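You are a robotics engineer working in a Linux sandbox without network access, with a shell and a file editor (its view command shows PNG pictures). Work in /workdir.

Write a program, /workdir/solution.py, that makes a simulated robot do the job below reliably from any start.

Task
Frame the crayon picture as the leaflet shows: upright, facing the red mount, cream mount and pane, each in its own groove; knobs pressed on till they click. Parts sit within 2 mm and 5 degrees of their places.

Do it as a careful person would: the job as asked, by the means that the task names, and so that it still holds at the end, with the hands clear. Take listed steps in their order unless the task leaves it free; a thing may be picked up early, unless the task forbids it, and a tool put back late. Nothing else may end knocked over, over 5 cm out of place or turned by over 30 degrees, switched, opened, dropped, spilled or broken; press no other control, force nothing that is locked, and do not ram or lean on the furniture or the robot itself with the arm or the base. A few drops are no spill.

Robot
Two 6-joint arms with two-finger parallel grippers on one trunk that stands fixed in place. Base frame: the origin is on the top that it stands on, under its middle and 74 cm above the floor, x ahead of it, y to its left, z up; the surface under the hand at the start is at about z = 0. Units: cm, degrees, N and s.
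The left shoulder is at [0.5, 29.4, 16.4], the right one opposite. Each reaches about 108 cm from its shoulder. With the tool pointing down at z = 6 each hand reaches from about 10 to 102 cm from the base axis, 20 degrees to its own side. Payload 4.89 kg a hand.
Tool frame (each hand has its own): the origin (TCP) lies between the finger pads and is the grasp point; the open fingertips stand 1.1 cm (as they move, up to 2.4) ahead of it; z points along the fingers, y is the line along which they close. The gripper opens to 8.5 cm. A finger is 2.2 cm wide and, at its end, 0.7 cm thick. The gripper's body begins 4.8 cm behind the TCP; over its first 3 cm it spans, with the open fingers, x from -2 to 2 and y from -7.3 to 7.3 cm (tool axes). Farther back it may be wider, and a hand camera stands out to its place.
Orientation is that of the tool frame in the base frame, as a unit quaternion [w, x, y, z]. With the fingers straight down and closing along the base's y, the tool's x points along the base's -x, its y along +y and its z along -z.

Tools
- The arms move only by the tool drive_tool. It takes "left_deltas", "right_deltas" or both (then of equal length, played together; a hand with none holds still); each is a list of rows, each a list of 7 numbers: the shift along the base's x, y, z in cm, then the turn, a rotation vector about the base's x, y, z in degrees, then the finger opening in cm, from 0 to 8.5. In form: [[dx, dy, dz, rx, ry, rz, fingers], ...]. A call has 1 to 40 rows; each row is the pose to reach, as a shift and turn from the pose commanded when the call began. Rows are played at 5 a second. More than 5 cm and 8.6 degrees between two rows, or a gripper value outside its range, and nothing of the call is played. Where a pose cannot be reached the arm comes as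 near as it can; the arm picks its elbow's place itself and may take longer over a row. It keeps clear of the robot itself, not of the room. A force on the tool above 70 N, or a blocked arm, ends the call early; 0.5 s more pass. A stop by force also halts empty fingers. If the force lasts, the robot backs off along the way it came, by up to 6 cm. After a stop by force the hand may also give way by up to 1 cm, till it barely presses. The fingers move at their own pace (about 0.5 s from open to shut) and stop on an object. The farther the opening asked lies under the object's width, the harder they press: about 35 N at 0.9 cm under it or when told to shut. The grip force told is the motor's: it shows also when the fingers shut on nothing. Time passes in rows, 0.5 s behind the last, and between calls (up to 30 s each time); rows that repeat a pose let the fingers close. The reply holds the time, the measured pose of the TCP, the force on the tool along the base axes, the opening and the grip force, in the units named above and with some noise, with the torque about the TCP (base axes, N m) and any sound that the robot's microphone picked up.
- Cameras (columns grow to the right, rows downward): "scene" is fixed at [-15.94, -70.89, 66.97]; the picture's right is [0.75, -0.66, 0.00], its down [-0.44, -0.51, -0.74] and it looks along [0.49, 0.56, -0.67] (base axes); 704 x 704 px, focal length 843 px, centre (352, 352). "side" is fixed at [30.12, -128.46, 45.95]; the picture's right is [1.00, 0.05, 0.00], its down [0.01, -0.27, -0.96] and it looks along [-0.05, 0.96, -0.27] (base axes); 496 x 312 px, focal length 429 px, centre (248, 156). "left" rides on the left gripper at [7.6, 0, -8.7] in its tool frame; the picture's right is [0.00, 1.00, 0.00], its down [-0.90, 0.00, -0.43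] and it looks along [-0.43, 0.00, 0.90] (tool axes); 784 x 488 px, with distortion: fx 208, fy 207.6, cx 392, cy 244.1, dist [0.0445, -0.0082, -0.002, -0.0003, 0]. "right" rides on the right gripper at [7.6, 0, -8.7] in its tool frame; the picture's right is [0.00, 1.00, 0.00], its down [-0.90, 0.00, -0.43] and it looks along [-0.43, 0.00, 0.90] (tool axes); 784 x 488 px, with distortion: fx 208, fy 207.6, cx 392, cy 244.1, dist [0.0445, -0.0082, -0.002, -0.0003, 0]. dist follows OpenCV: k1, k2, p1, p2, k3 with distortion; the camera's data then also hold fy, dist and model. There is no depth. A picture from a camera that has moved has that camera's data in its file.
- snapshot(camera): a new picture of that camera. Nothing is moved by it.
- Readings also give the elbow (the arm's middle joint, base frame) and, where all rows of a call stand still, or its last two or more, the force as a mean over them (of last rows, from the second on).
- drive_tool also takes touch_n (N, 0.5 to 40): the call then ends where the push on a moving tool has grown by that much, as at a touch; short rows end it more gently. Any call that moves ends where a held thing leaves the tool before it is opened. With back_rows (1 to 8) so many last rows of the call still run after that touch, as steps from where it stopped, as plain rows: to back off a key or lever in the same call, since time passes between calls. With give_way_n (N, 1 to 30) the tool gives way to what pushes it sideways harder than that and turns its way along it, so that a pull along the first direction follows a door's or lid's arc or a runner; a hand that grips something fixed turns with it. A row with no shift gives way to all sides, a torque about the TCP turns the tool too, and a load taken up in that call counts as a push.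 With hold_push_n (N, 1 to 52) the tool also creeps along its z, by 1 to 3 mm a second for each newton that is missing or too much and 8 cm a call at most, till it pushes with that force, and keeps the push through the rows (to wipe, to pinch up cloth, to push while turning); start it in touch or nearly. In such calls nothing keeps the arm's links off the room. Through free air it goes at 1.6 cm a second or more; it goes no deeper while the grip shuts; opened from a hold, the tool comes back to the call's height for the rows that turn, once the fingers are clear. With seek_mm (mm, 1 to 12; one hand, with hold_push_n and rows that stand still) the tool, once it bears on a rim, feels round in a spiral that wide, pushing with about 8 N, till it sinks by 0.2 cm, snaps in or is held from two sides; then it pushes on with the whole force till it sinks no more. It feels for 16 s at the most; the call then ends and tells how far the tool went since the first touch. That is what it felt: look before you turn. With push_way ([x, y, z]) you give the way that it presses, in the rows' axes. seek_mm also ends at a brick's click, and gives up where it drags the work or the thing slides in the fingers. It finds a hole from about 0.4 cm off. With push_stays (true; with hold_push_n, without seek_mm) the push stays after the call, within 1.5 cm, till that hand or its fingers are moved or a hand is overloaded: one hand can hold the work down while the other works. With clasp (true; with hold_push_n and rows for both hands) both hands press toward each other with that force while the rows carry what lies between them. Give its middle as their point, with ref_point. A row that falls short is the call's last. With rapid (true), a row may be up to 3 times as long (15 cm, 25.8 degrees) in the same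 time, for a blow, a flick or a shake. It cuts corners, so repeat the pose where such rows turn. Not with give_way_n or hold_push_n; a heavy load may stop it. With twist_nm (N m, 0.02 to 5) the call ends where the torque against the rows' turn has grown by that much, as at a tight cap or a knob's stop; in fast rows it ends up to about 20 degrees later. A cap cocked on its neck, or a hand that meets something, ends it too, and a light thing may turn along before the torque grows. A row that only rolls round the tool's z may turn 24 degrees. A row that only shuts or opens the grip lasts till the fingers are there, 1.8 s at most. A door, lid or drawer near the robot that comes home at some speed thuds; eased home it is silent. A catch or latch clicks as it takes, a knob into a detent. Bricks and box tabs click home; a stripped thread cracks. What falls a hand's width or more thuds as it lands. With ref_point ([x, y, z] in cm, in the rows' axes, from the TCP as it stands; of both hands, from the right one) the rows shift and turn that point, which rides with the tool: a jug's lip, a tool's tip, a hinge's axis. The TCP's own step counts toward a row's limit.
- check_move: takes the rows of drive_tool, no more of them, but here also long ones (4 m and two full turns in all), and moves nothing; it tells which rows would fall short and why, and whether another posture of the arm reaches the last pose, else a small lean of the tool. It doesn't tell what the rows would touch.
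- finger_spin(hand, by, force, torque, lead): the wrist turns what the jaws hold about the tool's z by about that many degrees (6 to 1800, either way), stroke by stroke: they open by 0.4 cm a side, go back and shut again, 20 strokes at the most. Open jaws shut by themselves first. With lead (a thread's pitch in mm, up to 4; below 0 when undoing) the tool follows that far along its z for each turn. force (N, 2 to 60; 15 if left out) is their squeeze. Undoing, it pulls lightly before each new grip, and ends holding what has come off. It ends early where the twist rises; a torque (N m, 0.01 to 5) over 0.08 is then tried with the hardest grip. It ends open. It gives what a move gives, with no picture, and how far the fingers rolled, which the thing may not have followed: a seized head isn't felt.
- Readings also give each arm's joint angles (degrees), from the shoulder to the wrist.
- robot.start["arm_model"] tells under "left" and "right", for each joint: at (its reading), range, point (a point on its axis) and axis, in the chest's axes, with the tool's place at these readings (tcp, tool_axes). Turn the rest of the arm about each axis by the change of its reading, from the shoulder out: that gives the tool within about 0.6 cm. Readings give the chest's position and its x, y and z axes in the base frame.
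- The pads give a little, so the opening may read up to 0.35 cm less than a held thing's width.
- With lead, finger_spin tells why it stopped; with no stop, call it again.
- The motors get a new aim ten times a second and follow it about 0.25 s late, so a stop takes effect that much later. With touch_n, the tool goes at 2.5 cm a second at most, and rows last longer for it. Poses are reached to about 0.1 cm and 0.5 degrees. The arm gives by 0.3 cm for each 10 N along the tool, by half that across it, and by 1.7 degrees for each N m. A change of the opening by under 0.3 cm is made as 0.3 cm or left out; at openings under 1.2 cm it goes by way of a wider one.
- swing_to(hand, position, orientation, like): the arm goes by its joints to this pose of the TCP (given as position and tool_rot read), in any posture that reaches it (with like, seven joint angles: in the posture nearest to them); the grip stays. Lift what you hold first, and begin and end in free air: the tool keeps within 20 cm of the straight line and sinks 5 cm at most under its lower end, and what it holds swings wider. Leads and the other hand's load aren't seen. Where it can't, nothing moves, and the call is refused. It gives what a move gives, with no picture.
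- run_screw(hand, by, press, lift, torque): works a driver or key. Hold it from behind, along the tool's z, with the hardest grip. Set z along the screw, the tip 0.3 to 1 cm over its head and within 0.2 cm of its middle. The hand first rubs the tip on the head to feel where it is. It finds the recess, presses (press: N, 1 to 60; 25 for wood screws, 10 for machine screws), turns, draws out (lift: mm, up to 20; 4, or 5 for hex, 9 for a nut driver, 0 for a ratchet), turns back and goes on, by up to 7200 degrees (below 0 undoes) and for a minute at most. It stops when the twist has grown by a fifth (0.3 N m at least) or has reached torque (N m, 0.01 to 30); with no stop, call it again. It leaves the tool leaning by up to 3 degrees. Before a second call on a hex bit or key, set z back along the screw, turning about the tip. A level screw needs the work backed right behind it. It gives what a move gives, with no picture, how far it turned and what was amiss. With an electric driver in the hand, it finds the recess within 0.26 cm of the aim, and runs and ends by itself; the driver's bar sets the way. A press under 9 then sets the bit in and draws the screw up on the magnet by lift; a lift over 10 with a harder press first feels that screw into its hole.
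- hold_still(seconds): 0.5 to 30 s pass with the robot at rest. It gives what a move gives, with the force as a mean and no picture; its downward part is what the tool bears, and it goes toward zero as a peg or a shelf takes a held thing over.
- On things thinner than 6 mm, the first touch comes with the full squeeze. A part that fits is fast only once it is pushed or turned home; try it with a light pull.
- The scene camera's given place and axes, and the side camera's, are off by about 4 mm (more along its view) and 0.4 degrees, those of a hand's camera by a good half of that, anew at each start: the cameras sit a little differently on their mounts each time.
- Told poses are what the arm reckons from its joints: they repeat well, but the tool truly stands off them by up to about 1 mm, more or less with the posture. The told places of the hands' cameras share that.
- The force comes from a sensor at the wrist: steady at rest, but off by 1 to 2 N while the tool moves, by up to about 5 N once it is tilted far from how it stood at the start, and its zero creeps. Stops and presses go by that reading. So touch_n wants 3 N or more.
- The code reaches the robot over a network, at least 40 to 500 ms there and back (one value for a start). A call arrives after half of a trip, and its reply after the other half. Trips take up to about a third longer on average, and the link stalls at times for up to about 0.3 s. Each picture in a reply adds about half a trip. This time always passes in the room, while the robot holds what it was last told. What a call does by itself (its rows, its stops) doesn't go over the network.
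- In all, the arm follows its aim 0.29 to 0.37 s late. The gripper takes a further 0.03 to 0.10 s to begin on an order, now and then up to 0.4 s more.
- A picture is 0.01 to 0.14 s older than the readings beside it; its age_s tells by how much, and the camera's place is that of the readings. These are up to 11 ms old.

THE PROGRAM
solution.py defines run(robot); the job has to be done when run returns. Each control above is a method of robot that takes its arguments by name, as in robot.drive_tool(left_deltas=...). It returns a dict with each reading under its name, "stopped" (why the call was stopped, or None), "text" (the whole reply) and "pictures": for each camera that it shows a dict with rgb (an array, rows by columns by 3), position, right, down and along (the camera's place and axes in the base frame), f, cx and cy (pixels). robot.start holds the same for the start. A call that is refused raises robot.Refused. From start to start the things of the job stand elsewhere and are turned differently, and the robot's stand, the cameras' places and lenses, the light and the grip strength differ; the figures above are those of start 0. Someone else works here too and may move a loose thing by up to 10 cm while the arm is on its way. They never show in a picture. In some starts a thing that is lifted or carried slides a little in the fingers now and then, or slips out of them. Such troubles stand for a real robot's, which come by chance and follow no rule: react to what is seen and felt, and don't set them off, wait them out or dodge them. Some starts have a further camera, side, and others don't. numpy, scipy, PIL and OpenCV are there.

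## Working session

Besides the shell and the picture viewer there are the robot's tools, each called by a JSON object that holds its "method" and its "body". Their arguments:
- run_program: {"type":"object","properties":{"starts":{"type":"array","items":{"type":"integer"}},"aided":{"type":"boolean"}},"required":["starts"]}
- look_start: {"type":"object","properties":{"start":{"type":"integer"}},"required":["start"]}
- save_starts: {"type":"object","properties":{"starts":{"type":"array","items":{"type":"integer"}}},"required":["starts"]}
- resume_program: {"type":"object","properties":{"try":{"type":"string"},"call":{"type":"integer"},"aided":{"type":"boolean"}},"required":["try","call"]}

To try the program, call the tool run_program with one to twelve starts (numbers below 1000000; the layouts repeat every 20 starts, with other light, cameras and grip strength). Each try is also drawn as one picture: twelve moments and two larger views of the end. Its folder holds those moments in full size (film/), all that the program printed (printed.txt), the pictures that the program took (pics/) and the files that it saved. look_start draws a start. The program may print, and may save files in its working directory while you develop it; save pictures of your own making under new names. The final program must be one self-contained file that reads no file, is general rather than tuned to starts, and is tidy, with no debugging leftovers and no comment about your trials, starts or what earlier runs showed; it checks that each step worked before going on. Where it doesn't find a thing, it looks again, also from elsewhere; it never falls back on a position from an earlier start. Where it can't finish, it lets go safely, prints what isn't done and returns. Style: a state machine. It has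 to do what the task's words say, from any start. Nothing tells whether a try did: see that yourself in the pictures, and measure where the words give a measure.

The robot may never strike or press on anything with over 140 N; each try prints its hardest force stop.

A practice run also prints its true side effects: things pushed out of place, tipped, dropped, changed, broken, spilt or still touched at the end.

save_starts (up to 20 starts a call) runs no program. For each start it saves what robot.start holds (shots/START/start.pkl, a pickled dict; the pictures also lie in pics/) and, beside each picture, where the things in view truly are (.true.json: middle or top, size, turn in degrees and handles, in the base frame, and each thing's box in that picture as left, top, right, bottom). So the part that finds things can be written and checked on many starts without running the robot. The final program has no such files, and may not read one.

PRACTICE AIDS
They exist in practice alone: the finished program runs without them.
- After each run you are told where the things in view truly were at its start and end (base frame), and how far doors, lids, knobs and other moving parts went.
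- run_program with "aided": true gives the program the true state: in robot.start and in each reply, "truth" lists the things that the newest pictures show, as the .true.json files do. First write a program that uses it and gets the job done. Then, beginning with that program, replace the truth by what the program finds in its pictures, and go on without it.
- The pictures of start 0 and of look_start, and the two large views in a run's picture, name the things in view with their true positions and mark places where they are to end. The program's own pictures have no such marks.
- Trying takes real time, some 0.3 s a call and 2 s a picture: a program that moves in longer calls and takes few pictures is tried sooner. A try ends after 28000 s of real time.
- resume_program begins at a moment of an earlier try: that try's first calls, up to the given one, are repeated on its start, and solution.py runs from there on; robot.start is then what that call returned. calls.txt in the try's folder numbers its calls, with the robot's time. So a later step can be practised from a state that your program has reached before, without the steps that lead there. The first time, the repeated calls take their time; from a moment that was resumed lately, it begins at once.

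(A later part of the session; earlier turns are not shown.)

```bash
cd /workdir && cat src/h_plan.py
```

```text
# --------------------------------------------------------------------------
# The frame, and how to take each part to it
# --------------------------------------------------------------------------

@dataclass
class Handling:
    """How one kind of part is put in. Heights count from the part's seat."""
    hover: float    # height at which it is measured and aimed
    entry: float    # height at which it enters its opening
    caught: float   # height below which it is safely in its opening
    slack: float    # height from which it may be left to sink in
    push: float     # force that takes it in
    slant: float    # how far the fingers may be from upright
    spins: tuple    # turns of the part that come to the same
    aside: float = 0.0  # how far beside its seat it is measured, so as not to hide it


POST = Handling(5.2, SOCKET_DEPTH, 0.8, 0.2, 12, 62, (0,))
SHEET = Handling(17.0, POST_TOP - SOCKET_DEPTH - 0.05, 7.0, 6.0, 4, 50, (0, 180), 3.5)
RAIL = Handling(5.2, PEG_TOP - POST_TOP, 2.1, 0.8, 12, 45, (0, 180), 4.0)
KNOB = Handling(3.8, PEG_TOP - POST_TOP - RAIL_TOP, 0.8, 0.4, 10, 22, tuple(range(0, 360, 30)))
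HANDLING = {"post": POST, "rail": RAIL, "knob": KNOB, **dict.fromkeys(SHEETS, SHEET)}

RELEASE_OPENING, SCOOP_OPENING, SLIDE_OPENING = 1.6, 3.0, 4.0
DETOUR_COST = 120


class Frame:
    """The foot with the parts that are in place, and where the next one belongs."""

    def __init__(self, foot):
        self.foot, self.parts = foot, []

    def wanted(self):
        return ORDER[len(self.parts)] if len(self.parts) < len(ORDER) else None

    def picture_spin(self):
        """The turn of the picture on the foot; before it is in, the one that faces the robot."""
        if len(self.parts) > 2:
            return 0 if self.parts[2].pose[1, 1] > 0 else 180
        return 0 if self.foot.pose[0, 1] < 0 else 180

    def seat(self, spin, index=None):
        """The pose on the foot of the next part, or of the one with that place in the order."""
        index = len(self.parts) if index is None else index
        name = ORDER[index]
        if name == "post":
            return turn(z=180 * index) @ shift(-SOCKET_X, 0, FOOT_TOP - SOCKET_DEPTH)
        first, second = (post.pose for post in self.parts[:2])
        if name == "knob":
            return flat(*carry((first, second)[index % 2], (PEG_X, 0, POST_TOP + RAIL_TOP)), spin)
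        front = np.cos(np.radians(spin if name == "picture" else self.picture_spin()))
        x, y = (PEG_X, 0) if name == "rail" else (0.4, front * GROOVES[SHEETS.index(name)])
        start, end = carry(first, (x, y, POST_TOP)), carry(second, (x, -y, POST_TOP))
        middle, yaw = (start + end) / 2, np.degrees(np.arctan2(*(end - start)[1::-1]))
        return flat(*middle[:2], middle[2] if name == "rail" else GROOVE_END, yaw + spin)

    def misfit(self, part, index=None):
        """The six-vector from the nearest of its seats to a part."""
        offs = [gap(self.foot.pose @ self.seat(spin, index) @ part.shape.centre, part.world() @ part.shape.centre)
                for spin in HANDLING[part.name].spins]
        return min(offs, key=np.linalg.norm) * (1, 1, 1, 1, 1, part.name != "knob")

    def fits(self, part, index=None):
        off = self.misfit(part, index)
        return np.linalg.norm(off[:3]) < 0.25 and np.linalg.norm(off[3:]) < 5


@dataclass
class Grasp:
    pose: np.ndarray    # the tool in the part's axes
    width: float        # of the part between the pads
    cost: float


@dataclass
class Pick:
    hand: str
    part: Thing
    grasp: Grasp
    opening: float
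    direct: bool        # whether the grasp also serves at the seat


def slant(tool):
    return 180 - tilt_of(tool)


def both_ways(*amounts):
    return sorted({sign * amount for amount in amounts for sign in (1, -1)}, key=abs)


def sheet_edges():
    """Places along a sheet's edges: their frames, with z outward, the sheet's length behind them and a cost."""
    for quarter, cost in ((0, 0), (90, 20), (180, 10), (270, 20)):
        length, half = (SHEET_TOP, SHEET_HALF) if quarter % 180 == 0 else (2 * SHEET_HALF, SHEET_TOP / 2)
        for along in both_ways(0, 0.35 * half, 0.7 * half):
            yield shift(z=SHEET_TOP / 2) @ turn(y=quarter) @ shift(along, 0, length / 2), length, cost + 9 * abs(along)


def grasps(name):
    """The ways to hold a part. A side is a frame with z toward the hand and y along the closing line."""
    shape, centre, yaws = SHAPES[name], SHAPES[name].centre, (0, 180)
    if name == "post":
        sides = [(shift(z=z) @ turn(z=yaw), width, cost + 4 * (11.6 - z))
                 for yaw, width, cost in ((0, 3.6, 0), (90, 2.0, 12)) for z in (11.6, 9, 6.5, 4, 2)]
        depths, leans = (1.0, 0.0), both_ways(*range(0, 61, 10), 75, 90, 110)
    elif name == "rail":
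        sides = [(centre @ shift(x) @ turn(x=roll) @ shift(z=rise), width, 4 * abs(x)) for x in both_ways(0, 3, 6)
                 for roll, rise, width in ((0, 0, 3.6), (90, 1.1, RAIL_TOP), (-90, 1.1, RAIL_TOP))]
        depths, leans = (1.3, 0.5, 0.1), both_ways(0, 10, 20, 35)
    elif name == "knob":
        sides, yaws = [(centre, 2.2, 0)], range(0, 360, 30)
        depths, leans = (0.72, 0.4, 0.15), both_ways(0, 10, 20, 30, *range(45, 181, 15))
    else:
        sides = [(edge @ shift(z=-1), 0.2, cost) for edge, _, cost in sheet_edges()]
        depths, leans = (2.2, 0.8), both_ways(0, 10, 20, 28, 35, 42)
    found = [Grasp(side @ hand_pose((0, 0, 0), yaw, lean) @ shift(z=depth - fingertip(width)), width,
                   cost + 15 * (depths[0] - depth) + 0.5 * abs(lean) + 4 * (lean < 0))
             for (side, width, cost), yaw, depth, lean in itertools.product(sides, yaws, depths, leans)]
    return [grasp for grasp in found if box_gap(PALM, inverse(grasp.pose), shape.bulk) > 0.3]


@dataclass
class Scoop:
    """A finger under the edge of a lying sheet, which it raises about the opposite edge."""
    hand: str
    edge: np.ndarray    # on the sheet's lower edge, x into the sheet and z out of its upper face
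    length: float
    roll: float
    dip: float          # of the fingers into the sheet's plane
    reach: float        # of the finger under the sheet

    def hinged(self, angle):
        return self.edge @ about(shift(self.length), turn(y=angle))

    def tool(self, angle, dip, reach, play=0.0):
        finger = shift(reach - fingertip(SCOOP_OPENING), 0, SCOOP_OPENING / 2 - play) @ turn(y=90) @ turn(z=self.roll)
        return self.hinged(angle) @ turn(y=dip) @ finger

    def entry(self, back=0.0):
        return self.tool(0, self.dip, self.reach - back, 0.2)

    def arc(self, steps):
        """The angles of the sheet and the tool's poses till the sheet stands steep, in line with the fingers."""
        last = max(70 + np.degrees(np.arcsin(self.edge[2, 0])), self.dip)
        return [(angle, self.tool(angle, self.dip * (1 - angle / last), self.reach))
                for angle in np.linspace(0, last, steps + 1)[1:]]


def far_cost(hand, pose):
    return 1.5 * np.clip(-SIDE[hand] * pose[1, 3], 0, 30)


class Planner:
    """Chooses moves that keep the hands clear of everything they are not meant to touch."""

    def __init__(self, rig, frame):
        self.rig, self.frame, self.tried = rig, frame, []
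        self.roots = {OTHER[hand]: rig.posture(hand, parkings(hand)[0]).root[:8] for hand in HANDS}

    def spare(self, hand, tools, opening, part, margin=ROOM_MARGIN, load=None):
        """The least room at some tool poses, capped, and below 0 if one of them will not do."""
        rig, least = self.rig, 1.5
        for tool in tools:
            if rig.room(place_spheres(tool, pad_spheres(opening)), part) < 0.04:
                return -1.0
            least = min(least, rig.clearance(hand, tool, opening, self.roots[hand], load, part, margin))
            if least < 0 or abs(rig.posture(hand, tool).roll) > 165:
                return -1.0
        return least

    def strain(self, hand, tool, room):
        return 6 * (1.5 - room) + abs(self.rig.posture(hand, tool).roll) / 60

    def release_height(self, tool, width, part):
        """How near its seat the hand can take a part and still open, or None if not near enough."""
        opening = width + RELEASE_OPENING
        spheres = np.vstack([pad_spheres(width), pad_spheres(opening), hand_spheres(opening) + (0, 0, 0, ROOM_MARGIN)])
        heights = np.arange(0, HANDLING[part.name].slack + 0.01, 0.2)

        def clear(height):
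            return self.rig.room(place_spheres(shift(z=height) @ tool, spheres), part) > 0.05

        return next(filter(clear, heights)) if clear(heights[-1]) else None

    def fitting(self, hand, part, grasp):
        """The cost and spin of the best way to put a part in with a grasp, or None."""
        handling, frame, options = HANDLING[part.name], self.frame, []
        for spin in handling.spins if slant(grasp.pose) < handling.slant else ():
            tool = frame.foot.pose @ frame.seat(spin) @ grasp.pose
            height = self.release_height(tool, grasp.width, part)
            if height is not None:
                room = self.spare(hand, [shift(z=h) @ tool for h in (height, handling.hover)],
                                  grasp.width + RELEASE_OPENING, part)
                if room >= 0:
                    unusual = part.name in SHEETS and spin != frame.picture_spin()
                    options.append((self.strain(hand, tool, room) + 2 * height + 12 * unusual, spin))
        return min(options, default=None)

    def staleness(self, tool):
        """A cost for a pose like those from which the part has been tried in vain."""
        return 40 * sum(within(pose, tool, 2.0, 25) for pose in self.tried)

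    def liftable(self, hand, tool, grasp, part, margin):
        load = place_spheres(inverse(grasp.pose), part.shape.spheres())
        return self.spare(hand, [shift(z=rise) @ tool for rise in (3, 7)], grasp.width, part, margin, load) >= 0

    def shuts_freely(self, tool, width, opening, part):
        """Whether the fingers have play beside the part, and meet nothing else as they shut."""
        pads = np.vstack([pad_spheres(between) for between in np.arange(opening + 0.7, width, -1.0)])
        return self.rig.room(place_spheres(tool, np.vstack([pads, pad_spheres(width)])), part) > 0.04

    def pick(self, parts, margin):
        """The best way to take one of the parts as it stands or lies, or None."""
        options, best, least = [], None, np.inf
        for part, grasp in itertools.product(parts, grasps(parts[0].name)):
            tool = part.world() @ grasp.pose
            if slant(tool) < 58 + 3 * tool[2, 3]:
                cost = grasp.cost + 0.5 * slant(tool) + 30 * abs(tool[2, 1])
                options += [(cost + far_cost(hand, tool), hand, part, grasp, tool) for hand in HANDS]
        for cost, hand, part, grasp, tool in sorted(options, key=lambda option: option[0]):
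            if cost > least:
                break
            for play, cramp in ((2.4, 0), (1.1, 10), (0.6, 30)):
                opening = grasp.width + play
                room = self.spare(hand, [tool @ shift(z=-back) for back in (0, 1.5, 3, 6)], opening, part, margin)
                if room >= 0 and self.shuts_freely(tool, grasp.width, opening, part):
                    if not self.liftable(hand, tool, grasp, part, margin):
                        break
                    fitting = self.fitting(hand, part, grasp)
                    cost += cramp + self.strain(hand, tool, room) + self.staleness(tool)
                    cost += fitting[0] if fitting else DETOUR_COST + 0.7 * slant(grasp.pose)
                    if cost < least:
                        best, least = Pick(hand, part, grasp, opening, bool(fitting)), cost
                    break
        return best

    def sweeps_clear(self, part, poses):
        """Whether a part can go through the poses, and into nothing deeper than at the first of them."""
        bulk = part.shape.bulk[0]
        for other in [(thing.world(), extent) for thing in self.rig.things if thing is not part
                      for extent in thing.shape.bulk]:
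            allowed = max(overlap((poses[0], bulk), other), 0) + 0.12
            if any(overlap((pose, bulk), other) > allowed for pose in poses[:0:-1]):
                return False
        return True

    def scoop(self, part, pose, reaches):
        """The best way to get a finger by one of the reaches under a sheet that lies at a pose, or None."""
        options = []
        for (place, length, cost), pitch in itertools.product(sheet_edges(), (40, 48, 58)):
            place = pose @ place
            inward, up = -place[:3, 2], place[:3, 1] * np.sign(place[2, 1])
            edge = rigid(place[:3, 3] - 0.1 * up, np.c_[inward, np.cross(up, inward), up])
            dip = max(pitch + np.degrees(np.arcsin(inward[2])), 0)
            for reach in reaches if dip < 60 and inward[2] > -0.8 and abs(edge[2, 1]) < 0.4 else ():
                probe = Scoop("left", edge, length, 90, dip, reach)
                if self.rig.room(place_spheres(probe.entry(), pad_spheres(SCOOP_OPENING)), part) > 0.15:
                    options += [(cost + dip - 25 * reach + far_cost(hand, edge),
                                 Scoop(hand, edge, length, roll, dip, reach)) for hand in HANDS for roll in (90, -90)]
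                    break
        for _, scoop in sorted(options, key=lambda option: option[0]):
            angles, tools = zip(*scoop.arc(5))
            tools = [scoop.entry(back) for back in (0, 2, 4)] + list(tools)
            raised = [scoop.hinged(angle) @ inverse(scoop.edge) @ pose for angle in (0,) + angles]
            if self.spare(scoop.hand, tools, SCOOP_OPENING, part, 0.2) >= 0 and self.sweeps_clear(part, raised):
                return scoop
        return None

    def presses(self, part):
        """Clear ways, best first, to set both fingertips on a flat sheet's rim: a hand, its pose and two spots."""
        options, leans = [], both_ways(0, 20, 35)
        for (place, _, cost), yaw, lean, hand in itertools.product(sheet_edges(), (90, -90), leans, HANDS):
            rim = part.world() @ place @ shift(z=-0.5)
            press = hand_pose(rim[:3, 3] + 0.1 * UP, yaw_of(rim) + yaw, lean)
            press = press @ shift(1.1 * np.sign(lean), 0, -fingertip(SLIDE_OPENING))
            spots = carry(rim, grid(both_ways(SLIDE_OPENING / 2 + 0.4), 0, 0))
            if self.spare(hand, [press, shift(z=4) @ press], SLIDE_OPENING, part) >= 0:
                options.append((cost / 3 + abs(lean) + far_cost(hand, press), hand, press, spots))
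        return [option[1:] for option in sorted(options, key=lambda option: option[0])]

    def slide(self, part):
        """The hand, its pose on a flat sheet and the shortest shift that lets a finger under, or None."""
        pose, centre = part.world(), carry(part.world() @ part.shape.centre, (0, 0, 0))

        def borne(point, inset):
            sphere = np.array([[*point[:2], centre[2] - 0.5, 0]])
            return all(self.rig.room(sphere + (x, y, 0, 0), part) < 0 for x, y, _ in grid(*[(-inset, inset)] * 2, 0))

        presses = self.presses(part) if abs(pose[2, 1]) > 0.995 and borne(centre, 0) else []
        for distance, bearing in itertools.product(np.arange(1.5, 20, 1.5), range(0, 360, 15)) if presses else ():
            way = carry(turn(z=yaw_of(pose) + bearing), (distance, 0, 0))
            moves = [shift(*way * share) for share in np.linspace(0, 1, int(distance / 2) + 2)]
            if (borne(centre + way, 1.5) and self.sweeps_clear(part, [move @ pose for move in moves])
                    and all(self.scoop(part, shift(*way * share) @ pose, [1.2]) for share in (1, 1 - 0.5 / distance))):
                for hand, press, spots in presses:
                    if (all(borne(spot, 0.3) for spot in np.vstack([spots, spots + way]))
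                            and self.spare(hand, [move @ press for move in moves], SLIDE_OPENING, part) >= 0):
                        return hand, press, way
        return None

    def meetings(self, hand, part):
        """Poses in the air at which the other hand can take a sheet, each with a grasp that serves at the seat."""
        rig, taker, chance, options = self.rig, OTHER[hand], np.random.default_rng(7), []
        fit = [grasp for grasp in grasps(part.name) if grasp.cost < 26 and self.fitting(taker, part, grasp)]
        for axes in Rotation.random(6000 if fit else 0, chance).as_matrix():
            pose = rigid(chance.uniform((28, -18, 24), (52, 18, 42)), axes) @ inverse(part.shape.centre)
            grasp = fit[chance.integers(len(fit))]
            slants = slant(pose @ inverse(part.pose)), slant(pose @ grasp.pose)
            if max(slants) < 100:
                options.append((sum(slants) + 3 * grasp.cost, pose @ inverse(part.pose), pose @ grasp.pose, grasp))
        load = place_spheres(part.pose, part.shape.spheres())
        for _, giving, taking, grasp in sorted(options, key=lambda option: option[0]):
            givers = [rig.posture(hand, giving @ shift(z=-back), 2.6) for back in (0, 5)]
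            others = np.vstack([np.vstack([giver.spheres, giver.pads]) for giver in givers])
            if (all(giver.reached and abs(giver.roll) < 160 for giver in givers)
                    and abs(rig.posture(taker, taking).roll) < 160
                    and all(rig.clearance(taker, taking @ shift(z=-back), 2.6, others) > 0.3 for back in (0, 9))
                    and all(rig.clearance(hand, giving @ shift(z=-back), 2.6, load=load) > 0.5 for back in (0, 5))):
                yield giving, grasp

    def restings(self, hand, part, width):
        """Tool poses that set a held part on a free piece of the table: a sheet flat, the rest upright."""
        tool = hand_pose((0, 0, 0), 0)
        top = tool @ part.pose @ turn(x=90 * (part.name in SHEETS))
        axis = np.cross(top[:3, 2], UP)
        axis = axis / np.linalg.norm(axis) if np.linalg.norm(axis) > 0.01 else tool[:3, 1]
        tilt, spheres = tilt_of(top), place_spheres(part.pose, part.shape.spheres())
        places = grid(np.arange(14, 56, 3), np.arange(-51, 52, 3), 4.6)
        places = [place for place in places if self.rig.room(np.array([[*place, 4.5]])) > 0]
        places.sort(key=lambda place: np.linalg.norm(place[:2] - (36, 16 * SIDE[hand])))
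        for left in (0, 90) if part.name == "post" else range(0, 181, 15):
            for place, yaw in itertools.product(places[:60] if abs(tilt - left) < 58 else (), range(0, 360, 45)):
                pose = turn(z=yaw) @ turn(*axis * (tilt - left)) @ tool
                corners = carry(pose @ part.pose, part.shape.corners)
                pose = shift(*(place - corners.mean(0))[:2], -corners[:, 2].min()) @ pose
                around = place_spheres(pose, spheres) * (1, 1, 0, 0) + (0, 0, 4.6, 4.5)
                tools = [pose, pose @ shift(z=-4)]
                if self.rig.room(around) > 0 and self.spare(hand, tools, width + 1.0, part, 0.5) >= 0:
                    yield pose
```

```bash
cd /workdir && cat src/i_job.py
```

```text
# --------------------------------------------------------------------------
# The job
# --------------------------------------------------------------------------

FOOT_SIGMA, FOOT_SPREAD = (0.3, 0.3, 0.08, 0.05, 0.05, 0.7), (0.7, 0.7, 0, 0, 0, 2)
FOOT_STEPS = ((0, 0), (0, 0.2), (0, -0.2), (0.2, 0), (-0.2, 0))
SEATED_SIGMA = (0.05, 0.05, 0.03, 0.15, 0.15, 0.5)
CRADLED = {"post": ((0.2, 0.2, 0.05, 0.3, 0.3, 2), (0.5, 0.5, 0, 0, 0, 5)),
           "rail": ((0.3, 0.2, 0.05, 0, 0.1, 1), (0.8, 0.5, 0, 0, 0, 3)),
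           "knob": ((0.3, 0.3, 0.03, 0, 0, 0), (0.8, 0.8, 0, 0, 0, 0)),
           **dict.fromkeys(SHEETS, ((0.1, 0.1, 0.03, 2, 0, 0.7), (0, 0.3, 0, 4, 0, 1.5)))}
SHOWINGS = [(x, y, z, yaw) for z in (36, 42) for x, y in ((38, 6), (32, 12), (44, 10)) for yaw in (90, -90, 45)]
PROUD = {"knob": (0.4, 0.4, 1.5, 20, 20, 1), "rail": (0.4, 0.4, 2.1, 8, 6, 2)}  # on the pegs, but not home
DITHERS = ((0, 0, 0), (0, 0, 0), (0, 0.1, 0), (0, -0.1, 0), (0, 0, 0.6), (0, 0, -0.6), (0.1, 0, 0), (-0.1, 0, 0))
HEAVIEST = 3.0  # N; more than any one part weighs
EMPTY = 0.07  # the widest that fingers read when they are shut on nothing
MOST_ATTEMPTS = 14

State = Enum("State", "SURVEY CALIBRATE IDENTIFY PLAN APPROACH GRASP CARRY ALIGN INSERT RELEASE PRESS VERIFY "
                      "RECOVER SEARCH EXAMINE SET_DOWN HAND_OVER SLIDE SCOOP UNLOAD INSPECT RETIRE DONE")
ENDING = (State.UNLOAD, State.INSPECT, State.RETIRE, State.DONE)


class Job:
    """The state machine: each state is a method that returns the next state."""

    def __init__(self, robot):
        self.rig = Rig(robot)
        self.scout = Scout(self.rig)
        self.frame = self.planner = self.part = self.hand = self.move = self.origin = self.trouble = None
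        self.spin, self.aside, self.width, self.clicks, self.attempts, self.misses = 0, 0.0, 0.0, 0, 0, 0
        self.ready, self.faults = False, []

    def run(self):
        state = State.SURVEY
        while state is not State.DONE:
            try:
                state = getattr(self, state.name.lower())()
            except (Trouble, self.rig.robot.Refused) as trouble:
                print(f"{state.name.lower()}: {trouble}")
                self.trouble, self.attempts = trouble, self.attempts + 1
                if state in ENDING:
                    self.faults.append(str(trouble))
                state = State(state.value + 1) if state in ENDING else State.RECOVER
            if self.attempts >= MOST_ATTEMPTS and state not in ENDING:
                state = State.UNLOAD
        self.faults += [f"the {name} is not put in" for name in ORDER[len(self.frame.parts) if self.frame else 0:]]
        print("Not done: " + "; ".join(self.faults) if self.faults else "The picture is framed.")

    # The part in hand

    def handling(self):
        return HANDLING[self.part.name]

    def seat(self):
        return self.frame.foot.pose @ self.frame.seat(self.spin)

    def tool_over_seat(self, height, off=(0, 0, 0)):
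        """The tool's pose that has the held part at a height over its seat, or off that by x, y and a turn."""
        return self.seat() @ flat(*off[:2], height, off[2]) @ inverse(self.part.pose)

    def height(self):
        return self.rig.tool(self.hand)[2, 3] - self.tool_over_seat(0)[2, 3]

    def shut_on(self, hand, width):
        """Shut the fingers on something of that width, and open them again if they find anything else."""
        rig, opening = self.rig, self.rig.grips[hand]
        rig.set_grip(hand, max(width + 0.5, 1.2))
        rig.set_grip(hand, 0)
        if not self.holds(hand, width):
            rig.set_grip(hand, opening)
            rig.back_off(hand, 4, touch_n=15)
            raise Trouble(f"the fingers did not get the {self.part.name}")

    def take(self, pose, width):
        """Take the part, which is at a pose in the room."""
        self.origin, pose = pose, inverse(self.rig.tool(self.hand)) @ pose
        self.shut_on(self.hand, width)
        self.part.pose, self.part.parent, self.width = pose, self.hand, width
        self.part.pose = between_pads(self.part)

    def holds(self, hand, width):
        return max(width - 0.45, EMPTY) < self.rig.opening(hand) < width + 0.25

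    def check_hold(self):
        if not self.holds(self.hand, self.width):
            raise Trouble(f"the {self.part.name} has slipped from the fingers")

    def let_go(self, opening):
        self.part.pose, self.part.parent = self.part.world(self.rig.tools()), None
        self.rig.set_grip(self.hand, opening)

    def lift_clear(self):
        """Lift the held part straight up till it is free of everything."""
        rig, hand = self.rig, self.hand
        load = place_spheres(self.part.world(rig.tools()), self.part.shape.spheres())
        load = with_sag(load, rig.posture(hand).pads)
        height = next((h for h in np.arange(0, 18, 0.5) if rig.room(load + (0, 0, h, 0)) > 0), 18)
        if rig.lift(hand, height, 0.5, touch_n=15):
            raise Trouble(f"the {self.part.name} did not come along")
        self.check_hold()

    def both_views(self):
        views = [self.rig.look(hand) for hand in (self.hand, OTHER[self.hand])]
        views[1].offset.expect(2 * POSTURE_ERROR)
        return views

    # Finding everything

    def survey(self):
        self.scout.survey()
        self.frame = Frame(self.rig.things[0])
        self.planner = Planner(self.rig, self.frame)
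        return State.CALIBRATE

    def calibrate(self):
        for hand in HANDS[::-1]:
            self.scout.calibrate(hand, self.frame.foot)
        return State.IDENTIFY

    def identify(self):
        self.rig.park("right")
        self.scout.name_sheets([thing for thing in self.rig.things if thing.name in SHEETS])
        self.ready, self.attempts = True, 0
        return State.PLAN

    # Taking a part

    def plan(self):
        """Choose the next part, and how to get hold of it."""
        name = self.frame.wanted()
        if name is None:
            return State.INSPECT
        parts = [thing for thing in self.rig.things if thing.name == name and thing not in self.frame.parts]
        parts = [part for part in parts if part.parent is None] or parts
        self.part, self.clicks = parts[0], self.rig.clicks
        if move := self.planner.pick(parts, ROOM_MARGIN) or self.planner.pick(parts, ROOM_MARGIN / 4):
            self.move, self.hand, self.part = move, move.hand, move.part
            return State.APPROACH
        for reaches in ((1.6, 1.2), (0.9,)) if name in SHEETS else ():
            if move := self.planner.scoop(self.part, self.part.world(), reaches):
                self.move, self.hand = move, move.hand
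                return State.SCOOP
            if 1.6 in reaches and (move := self.planner.slide(self.part)):
                self.move, self.hand = move, move[0]
                return State.SLIDE
        self.attempts += 3
        raise Trouble(f"there is no clear grasp for the {name}")

    def approach(self):
        """Come down around the part, looking at it on the way."""
        rig, hand, part, grasp, opening = self.rig, self.hand, self.part, self.move.grasp, self.move.opening

        def goal(back=0.0):
            return self.scout.upright(part) @ grasp.pose @ shift(z=-back)

        seats = [self.frame.foot.pose @ self.frame.seat(spin) @ grasp.pose for spin in self.handling().spins[:2]]
        rig.park(OTHER[hand], [rig.posture(hand, tool) for tool in [goal()] + seats])
        back = next((back for back in np.arange(3, 13.5, 0.5) if rig.clearance(hand, goal(back), opening) > 0.6), 13.5)
        rig.reach(hand, [goal(back)], opening)
        views = [rig.look(hand)]
        sigma, spread = CRADLED[part.name] if part.parent else (telling(part, FREE_SIGMA / 4), None)
        if part.parent:
            self.scout.track(part.parent, views, 0.5 * LEVEL + TURNED, LEVEL + 2 * TURNED, least=0.55)
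        self.scout.track(part, views, sigma, spread, least=0.3)
        rig.straight(hand, goal(back))
        self.planner.tried.append(goal())
        touched = rig.straight(hand, goal(), 0.5, touch_n=5)
        if touched and not within(rig.tool(hand), goal(), 0.4, 3):
            raise Trouble(f"the fingers met something at the {part.name}")
        if touched:
            rig.back_off(hand, 0.15)
            return State.GRASP
        views[0].offset.expect(POSTURE_ERROR / 3)
        views.append(rig.look(hand))
        part.expect(sigma)
        refine([part], views, rig.things)
        if support(part, views, rig.things) < 0.25:
            raise Lost(part)
        rig.settle(hand, goal())
        return State.GRASP

    def grasp(self):
        """Take the part, and make sure that nothing else comes up with it."""
        rig, hand, known = self.rig, self.hand, self.part.parent or self.part.name != "picture"
        empty, start = rig.resting_force(hand), rig.tool(hand)
        self.take(self.scout.upright(self.part), self.move.grasp.width)
        stopped = rig.lift(hand, 2.0, 0.4, touch_n=15)
        weight = (empty - rig.resting_force(hand))[2]
        self.check_hold()
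        if stopped or weight > HEAVIEST:
            rig.straight(hand, start, 0.2, touch_n=15)
            self.let_go(self.move.opening)
            raise Trouble(f"the {self.part.name} does not come free")
        self.lift_clear()
        self.planner.tried.clear()
        return State.CARRY if self.move.direct and known else State.EXAMINE

    # Putting it in

    def carry(self):
        """Bring the part over its seat, and the other hand's camera beside it."""
        rig, hand, handling = self.rig, self.hand, self.handling()
        fitting = self.planner.fitting(hand, self.part, Grasp(inverse(self.part.pose), self.width, 0))
        if not fitting:
            self.attempts += 1
            return State.HAND_OVER if handling is SHEET else State.SET_DOWN
        self.spin = fitting[1]
        asides = both_ways(0, handling.aside)[::-1]
        self.aside = asides[rig.reach(hand, [self.tool_over_seat(handling.hover, (0, y, 0)) for y in asides])]
        self.check_hold()
        tools = [self.tool_over_seat(height) for height in np.linspace(0, handling.hover + 3, 4)] + [rig.tool(hand)]
        postures = [rig.posture(hand, tool, self.width + 2.4) for tool in tools]
        self.scout.glance(OTHER[hand])
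        points = {"post": grid(0, 0, (1.6, 10)), "rail": grid((-10.6, 10.6), 0, (0, 5)),
                  "knob": grid(0, 0, (0, 5))}.get(self.part.name, grid((-9, 9), 0, (12, 20)))
        ways = grid((-0.8, 0.8), (-0.6, 0.6), 0.6) if handling is KNOB else grid(0, (-1, 1), 0.7)
        keep_off = np.vstack([rig.others(OTHER[hand])] + [np.vstack([p.spheres, p.pads]) for p in postures])
        points, ways = carry(self.seat(), points), ways @ self.seat()[:3, :3].T
        vantages = (pose for far in (20, 27, 36) for pose in rig.vantages(OTHER[hand], points, ways, far, keep_off))
        if not rig.travel_to_any(OTHER[hand], vantages):
            rig.park(OTHER[hand], postures)
        return State.ALIGN

    def measure(self):
        """Fit the frame and the held part to a picture of each camera."""
        foot, views = self.frame.foot, self.both_views()
        self.scout.track_held(self.part, views)
        offset = views[1].offset  # the held part has just shown how the other camera stands to the holding hand
        sigma, offset.sigma = offset.sigma, np.zeros(6)
        self.scout.track(foot, views, FOOT_SIGMA, FOOT_SPREAD)
        offset.sigma = sigma
        near = [thing for thing in self.frame.parts if thing.name not in SHEETS]
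        for thing in near:
            thing.expect(SEATED_SIGMA)
        fitted = [foot, self.part] + near

        def fit(index):
            refine(fitted, views, self.rig.things)
            shown = [support(thing, [view], self.rig.things, 0.5) for thing in fitted for view in views]
            return sum(shown) + 0.1 * (index == 0)

        best_start(foot, [foot.pose @ shift(*step) for step in FOOT_STEPS], views, fit, fitted[1:])
        for thing in near[:2]:
            if support(thing, views, self.rig.things, unseen=1) < (0.2 if self.part.name == "knob" else 0.4):
                raise Lost(thing)

    def align(self):
        """Steer the part onto the line of its seat, and down that line to just short of its opening."""
        rig, hand, part, handling = self.rig, self.hand, self.part, self.handling()
        for _ in range(4):
            self.check_hold()
            self.measure()
            goal = self.tool_over_seat(handling.hover, (0, self.aside, 0))
            if within(rig.tool(hand) @ part.pose, goal @ part.pose, 0.4, 1.2):
                break
            if not self.planner.fitting(hand, part, Grasp(inverse(part.pose), self.width, 0)):
                return State.CARRY
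            if rig.straight(hand, goal, 0.5, touch_n=6):
                raise Trouble(f"the {part.name} touched something over its seat")
        dither = DITHERS[self.misses % len(DITHERS)]
        if self.aside and rig.straight(hand, self.tool_over_seat(handling.hover, dither), 0.5, touch_n=4):
            raise Trouble(f"the {part.name} touched something over its seat")
        rig.settle(hand, self.tool_over_seat(handling.hover, dither), part.pose[:3, 3])
        if rig.lower(hand, self.height() - handling.entry - 0.4, 0.25, 3):
            raise Trouble(f"the {part.name} touched something on its way down")
        rig.settle(hand, self.tool_over_seat(handling.entry + 0.4, dither), part.pose[:3, 3])
        return State.INSERT

    def meets_no_rim(self):
        """Feel the way into the opening in short steps, with less force than turns the part in the fingers."""
        rig, hand = self.rig, self.hand
        free = rig.resting_force(hand)
        for depth in (0.05, 0.2, 0.35, 0.5):
            touched = rig.lower(hand, self.height() - self.handling().entry + depth, 0.08, 4)
            if touched or rig.resting_force(hand)[2] - free[2] > 2.0:
                return False
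        return True

    def insert(self):
        rig, hand, handling = self.rig, self.hand, self.handling()
        self.misses += 1
        if handling is RAIL and not self.meets_no_rim():
            rig.lift(hand, handling.hover - self.height(), 0.4)
            self.attempts += 1
            return State.CARRY
        lowest = self.planner.release_height(self.tool_over_seat(0), self.width, self.part)
        lowest = handling.slack if lowest is None else lowest
        touched = rig.lower(hand, self.height() - handling.entry + 0.8, 0.08, handling.push)
        self.check_hold()
        if touched and handling is not SHEET and self.height() > handling.caught:
            rig.drive(hand, [rig.tool(hand)] * 3, hold_push_n=handling.push, seek_mm=3, push_way=[0, 0, -1])
            touched = False
        if not touched and self.height() > lowest + 0.6:
            touched = rig.lower(hand, self.height() - lowest - 0.3, 0.3, handling.push)
        if not touched:
            rig.lower(hand, self.height() - (lowest or -0.3 - 0.045 * handling.push), 0.08, handling.push)
        self.check_hold()
        if self.height() > handling.caught:
            raise Trouble(f"the {self.part.name} did not go in")
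        return State.RELEASE

    def release(self):
        rig, hand, part = self.rig, self.hand, self.part
        if self.height() > 1:
            self.scout.track(self.frame.foot, [rig.look(OTHER[hand])], FOOT_SIGMA, None)
        self.let_go(self.width + RELEASE_OPENING)
        top = carry(part.pose, part.shape.corners)[:, 2].max()
        part.pose, part.parent = self.frame.seat(self.spin), self.frame.foot
        rig.lift(hand, top - rig.posture(hand).pads[:, 2].min() + 3)
        return State.PRESS if part.name == "knob" else State.VERIFY

    def press(self):
        """Press a knob on till it clicks, or a sticking rail down at both ends."""
        if self.part.name == "rail":
            for x in (-6.8, 6.8, -6.8):
                self.press_at((x, 0, RAIL_TOP + 2), (15, 25))
        else:
            self.press_at((0, 0, KNOB_TOP), (32, 42, 50))
        return State.VERIFY

    def clicked(self):
        return self.part.name == "knob" and self.rig.clicks > self.clicks

    def press_at(self, point, forces):
        """Press down with the shut fingertips under a point of the part, harder each time, till it clicks."""
        rig, hand, part = self.rig, self.hand, self.part
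        over, yaw = carry(part.world(), point) + 3 * UP, split_pose(rig.tool(hand))[5]
        goals = [hand_pose(over, yaw + spin, lean) @ shift(z=-fingertip(0))
                 for lean in both_ways(0, 6, 12) for spin in both_ways(*range(0, 181, 30))]
        goals = (goal for goal in goals if self.planner.spare(hand, [goal, shift(z=-3) @ goal], 0, part) >= 0)
        rig.reach(hand, goals, 0)
        if not rig.lower(hand, over[2] - carry(part.world(), part.shape.corners)[:, 2].max() + 0.8, 0.2, 5):
            raise Lost(part)
        for force in forces:
            rig.drive(hand, [rig.tool(hand)] * 7, hold_push_n=force, push_way=[0, 0, -1])
            if self.clicked():
                break
        rig.lift(hand, 6)

    def verify(self):
        """A knob that has clicked is home; any other part has to be seen in its place."""
        if self.clicked():
            return self.accept()
        part, views = self.part, self.both_views()
        self.scout.track(self.frame.foot, views, FOOT_SIGMA, FOOT_SPREAD)
        self.scout.track_seated(part, views)
        if not self.frame.fits(part):
            raise Trouble(f"the {part.name} is not in its place")
        return self.accept()

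    def accept(self):
        part, foot = self.part, self.frame.foot
        part.pose, part.parent, part.pivot = inverse(foot.pose) @ part.world(), foot, np.eye(4)
        self.frame.parts.append(part)
        self.part, self.origin, self.spin, self.attempts, self.misses = None, None, 0, 0, 0
        return State.PLAN

    # After trouble

    def free_hands(self):
        """Draw the empty hands up out of the work."""
        rig = self.rig
        for hand in HANDS:
            if not rig.load(hand) and rig.tool(hand)[2, 3] < 30 and rig.room(rig.posture(hand).pads) < 2.5:
                rig.back_off(hand, 4, touch_n=15)
                rig.lift(hand, 6, 0.5, touch_n=15)

    def recover(self):
        """Get the hands free of the work, and see whether one of them still has the part."""
        rig, part = self.rig, self.part
        held = part and part.parent in HANDS
        if held:
            rig.set_grip(self.hand, 0)
            self.width = rig.opening(self.hand)
            held = self.width > EMPTY and not rig.lift(self.hand, 1.5, 0.3, touch_n=20)
            if held:
                self.lift_clear()
            else:
                self.let_go(self.width + RELEASE_OPENING)
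        self.free_hands()
        if not self.ready:
            return State.SURVEY
        if held and isinstance(self.trouble, Lost) and self.trouble.thing is not part:
            self.scout.relocate(self.scout.overview())
        if held and self.attempts % 5 == 4 and part.name not in SHEETS:
            return State.SET_DOWN
        return State.EXAMINE if held else State.SEARCH

    def search(self):
        """Look over the whole table again, and for the part that is due."""
        frame, part = self.frame, self.part
        views = self.scout.overview()
        self.scout.relocate(views)
        if part is None:
            return State.PLAN
        if self.clicked():
            part.pose, part.parent = frame.seat(0), frame.foot
            return self.accept()
        if part.name != "knob" and self.scout.found_seated(part, self.seat(), views) and frame.fits(part):
            return self.accept()
        self.scout.find(part, views, [self.seat(), part.world() if self.origin is None else self.origin])
        if part.name != "knob" and frame.fits(part):
            return self.accept()
        if part.name in PROUD and np.all(np.abs(frame.misfit(part)) < PROUD[part.name]):
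            part.pose, part.parent = frame.seat(0), frame.foot
            self.hand = "left" if part.world()[1, 3] > 0 else "right"
            self.rig.park(OTHER[self.hand])
            return State.PRESS
        return State.PLAN

    def examine(self):
        """Hold the part up to the other hand's camera, to see how it sits in the fingers."""
        rig, hand, part = self.rig, self.hand, self.part
        rig.park(OTHER[hand])
        goals = [hand_pose((x, SIDE[hand] * y, z), SIDE[hand] * yaw) for x, y, z, yaw in SHOWINGS]
        rig.reach(hand, goals[self.attempts % 3:])
        tool, views = rig.tool(hand), [rig.look(hand)]
        points = np.vstack([carry(tool @ part.pose, part.shape.corners), tool[:3, 3]])
        for side in (1, -1):
            views += self.scout.look_at(OTHER[hand], points, [side * tool[:3, 1] - (0, 0.5 * SIDE[hand], 0)], 20)
        self.check_hold()
        self.scout.track_held(part, views, wide=True)
        if part.name == "picture":
            part.pose = max(flips(part), key=lambda pose: sky(Thing("picture", pose, hand), views))
        elif part.name in SHEETS + ("rail",):
            part.pose = min(flips(part), key=lambda pose: pose[2, 2])
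        return State.CARRY

    def set_down(self):
        """Put the part on the table as upright as it goes, to take it anew."""
        rig, hand = self.rig, self.hand
        rig.park(OTHER[hand])
        goals = itertools.islice(self.planner.restings(hand, self.part, self.width), 20)
        rig.reach(hand, (shift(z=4) @ goal for goal in goals))
        rig.lower(hand, 6, 0.15, 4)
        self.let_go(self.width + 1.0)
        rig.back_off(hand, 6)
        self.attempts += 1
        return State.SEARCH

    def hand_over(self):
        """Give a sheet to the other hand, which takes it by its top edge."""
        rig, giver, taker, part = self.rig, self.hand, OTHER[self.hand], self.part
        for giving, grasp in itertools.islice(self.planner.meetings(giver, part), 6):
            rig.park(taker, [rig.posture(giver, giving)])
            if rig.travel(giver, giving) and rig.travel(taker, giving @ part.pose @ grasp.pose @ shift(z=-9), 2.6):
                break
        else:
            raise Trouble(f"the hands cannot meet for the {part.name}")
        self.check_hold()
        views = self.both_views()
        self.scout.track_held(part, views)
        pose = views[1].tool(giver) @ part.pose
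        goal = pose @ grasp.pose @ inverse(views[1].offset.pose)
        if rig.straight(taker, goal @ shift(z=-5)) or rig.straight(taker, goal, 0.5, touch_n=4):
            rig.back_off(taker, 6)
            raise Trouble(f"the {taker} hand met the {part.name} too soon")
        self.shut_on(taker, grasp.width)
        rig.set_grip(giver, 2.6)
        self.hand, part.parent, part.pose = taker, taker, inverse(grasp.pose)
        rig.back_off(giver, 8)
        rig.park(giver)
        return State.CARRY

    def slide(self):
        """Slide a flat sheet under the fingertips till it stands out over an edge."""
        rig, (hand, press, way) = self.rig, self.move
        rig.park(OTHER[hand], [rig.posture(hand, press)])
        rig.reach(hand, [shift(z=rise) @ press for rise in (2, 6, 12)], SLIDE_OPENING)
        if not rig.straight(hand, shift(z=-0.6) @ press, 0.2, touch_n=4) or not within(rig.tool(hand), press, 0.5, 3):
            raise Lost(self.part)
        shares = np.r_[np.zeros(4), np.linspace(0, 1, int(np.linalg.norm(way) / 0.4) + 2)]
        poses = [shift(*way * share) @ rig.tool(hand) for share in shares]
        stopped = rig.drive(hand, poses, hold_push_n=5, push_way=[0, 0, -1])
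        self.part.pose = shift(*(rig.tool(hand) - press)[:2, 3]) @ self.part.world()
        self.part.parent, self.attempts = None, self.attempts + 1
        rig.lift(hand, 8)
        if stopped:
            raise Trouble(f"the {self.part.name} did not slide")
        return State.SEARCH

    def scoop(self):
        """Slip a finger under the sheet's edge, raise it till it stands steep, and take it."""
        rig, hand, scoop = self.rig, self.hand, self.move
        rig.park(OTHER[hand], [rig.posture(hand, scoop.entry())])
        rig.reach(hand, [scoop.entry(back) for back in (4, 6, 9)], SCOOP_OPENING)
        rig.straight(hand, scoop.entry(3.5))
        touched = rig.straight(hand, scoop.entry(), 0.3, touch_n=4)
        if touched and not within(rig.tool(hand), scoop.entry(), 0.4, 3):
            raise Trouble(f"the fingers met something at the {self.part.name}")
        angles, tools = zip(*scoop.arc(30))
        if rig.drive(hand, tools) or rig.straight(hand, scoop.tool(angles[-1], 0, 3.0), 0.4, touch_n=4):
            raise Trouble(f"the {self.part.name} did not rise")
        rig.straight(hand, scoop.tool(angles[-1], 0, 3.0, SCOOP_OPENING / 2 - 0.1))
        self.take(scoop.hinged(angles[-1]) @ inverse(scoop.edge) @ self.part.world(), 0.2)
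        self.lift_clear()
        return State.EXAMINE

    # The end

    def unload(self):
        """Give up: put down what a hand still has."""
        if self.part and self.part.parent in HANDS:
            try:
                self.lift_clear()
                self.set_down()
            finally:
                if self.part.parent in HANDS:
                    self.rig.lower(self.hand, 45, 0.4, 4)
                    self.let_go(self.width + RELEASE_OPENING)
        return State.INSPECT

    def inspect(self):
        """Look at the frame from several sides, and note what is not in its place."""
        frame, scout = self.frame, self.scout
        self.free_hands()
        if not (frame and frame.parts):
            return State.RETIRE
        if self.rig.clicks < sum(part.name == "knob" for part in frame.parts):
            self.faults.append("no click was heard from a knob")
        for hand in HANDS:
            self.rig.park(hand)
        views = scout.look_around(carry(frame.foot.pose, grid((-11, 11), 0, (2, 18.5))), 22, 3)
        scout.track(frame.foot, views, FOOT_SIGMA, FOOT_SPREAD)
        for index, part in enumerate(frame.parts):
            part.pivot, least = part.shape.centre, 0.15 if part.name in SHEETS else 0.35  # sheets hide each other
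            if scout.fit(part, views, telling(part, SEAT_SIGMA)) < least or not frame.fits(part, index):
                self.faults.append(f"the {part.name} is not seen in its place")
        return State.RETIRE

    def retire(self):
        for hand in HANDS:
            self.rig.park(hand)
        return State.DONE


def run(robot):
    Job(robot).run()
```

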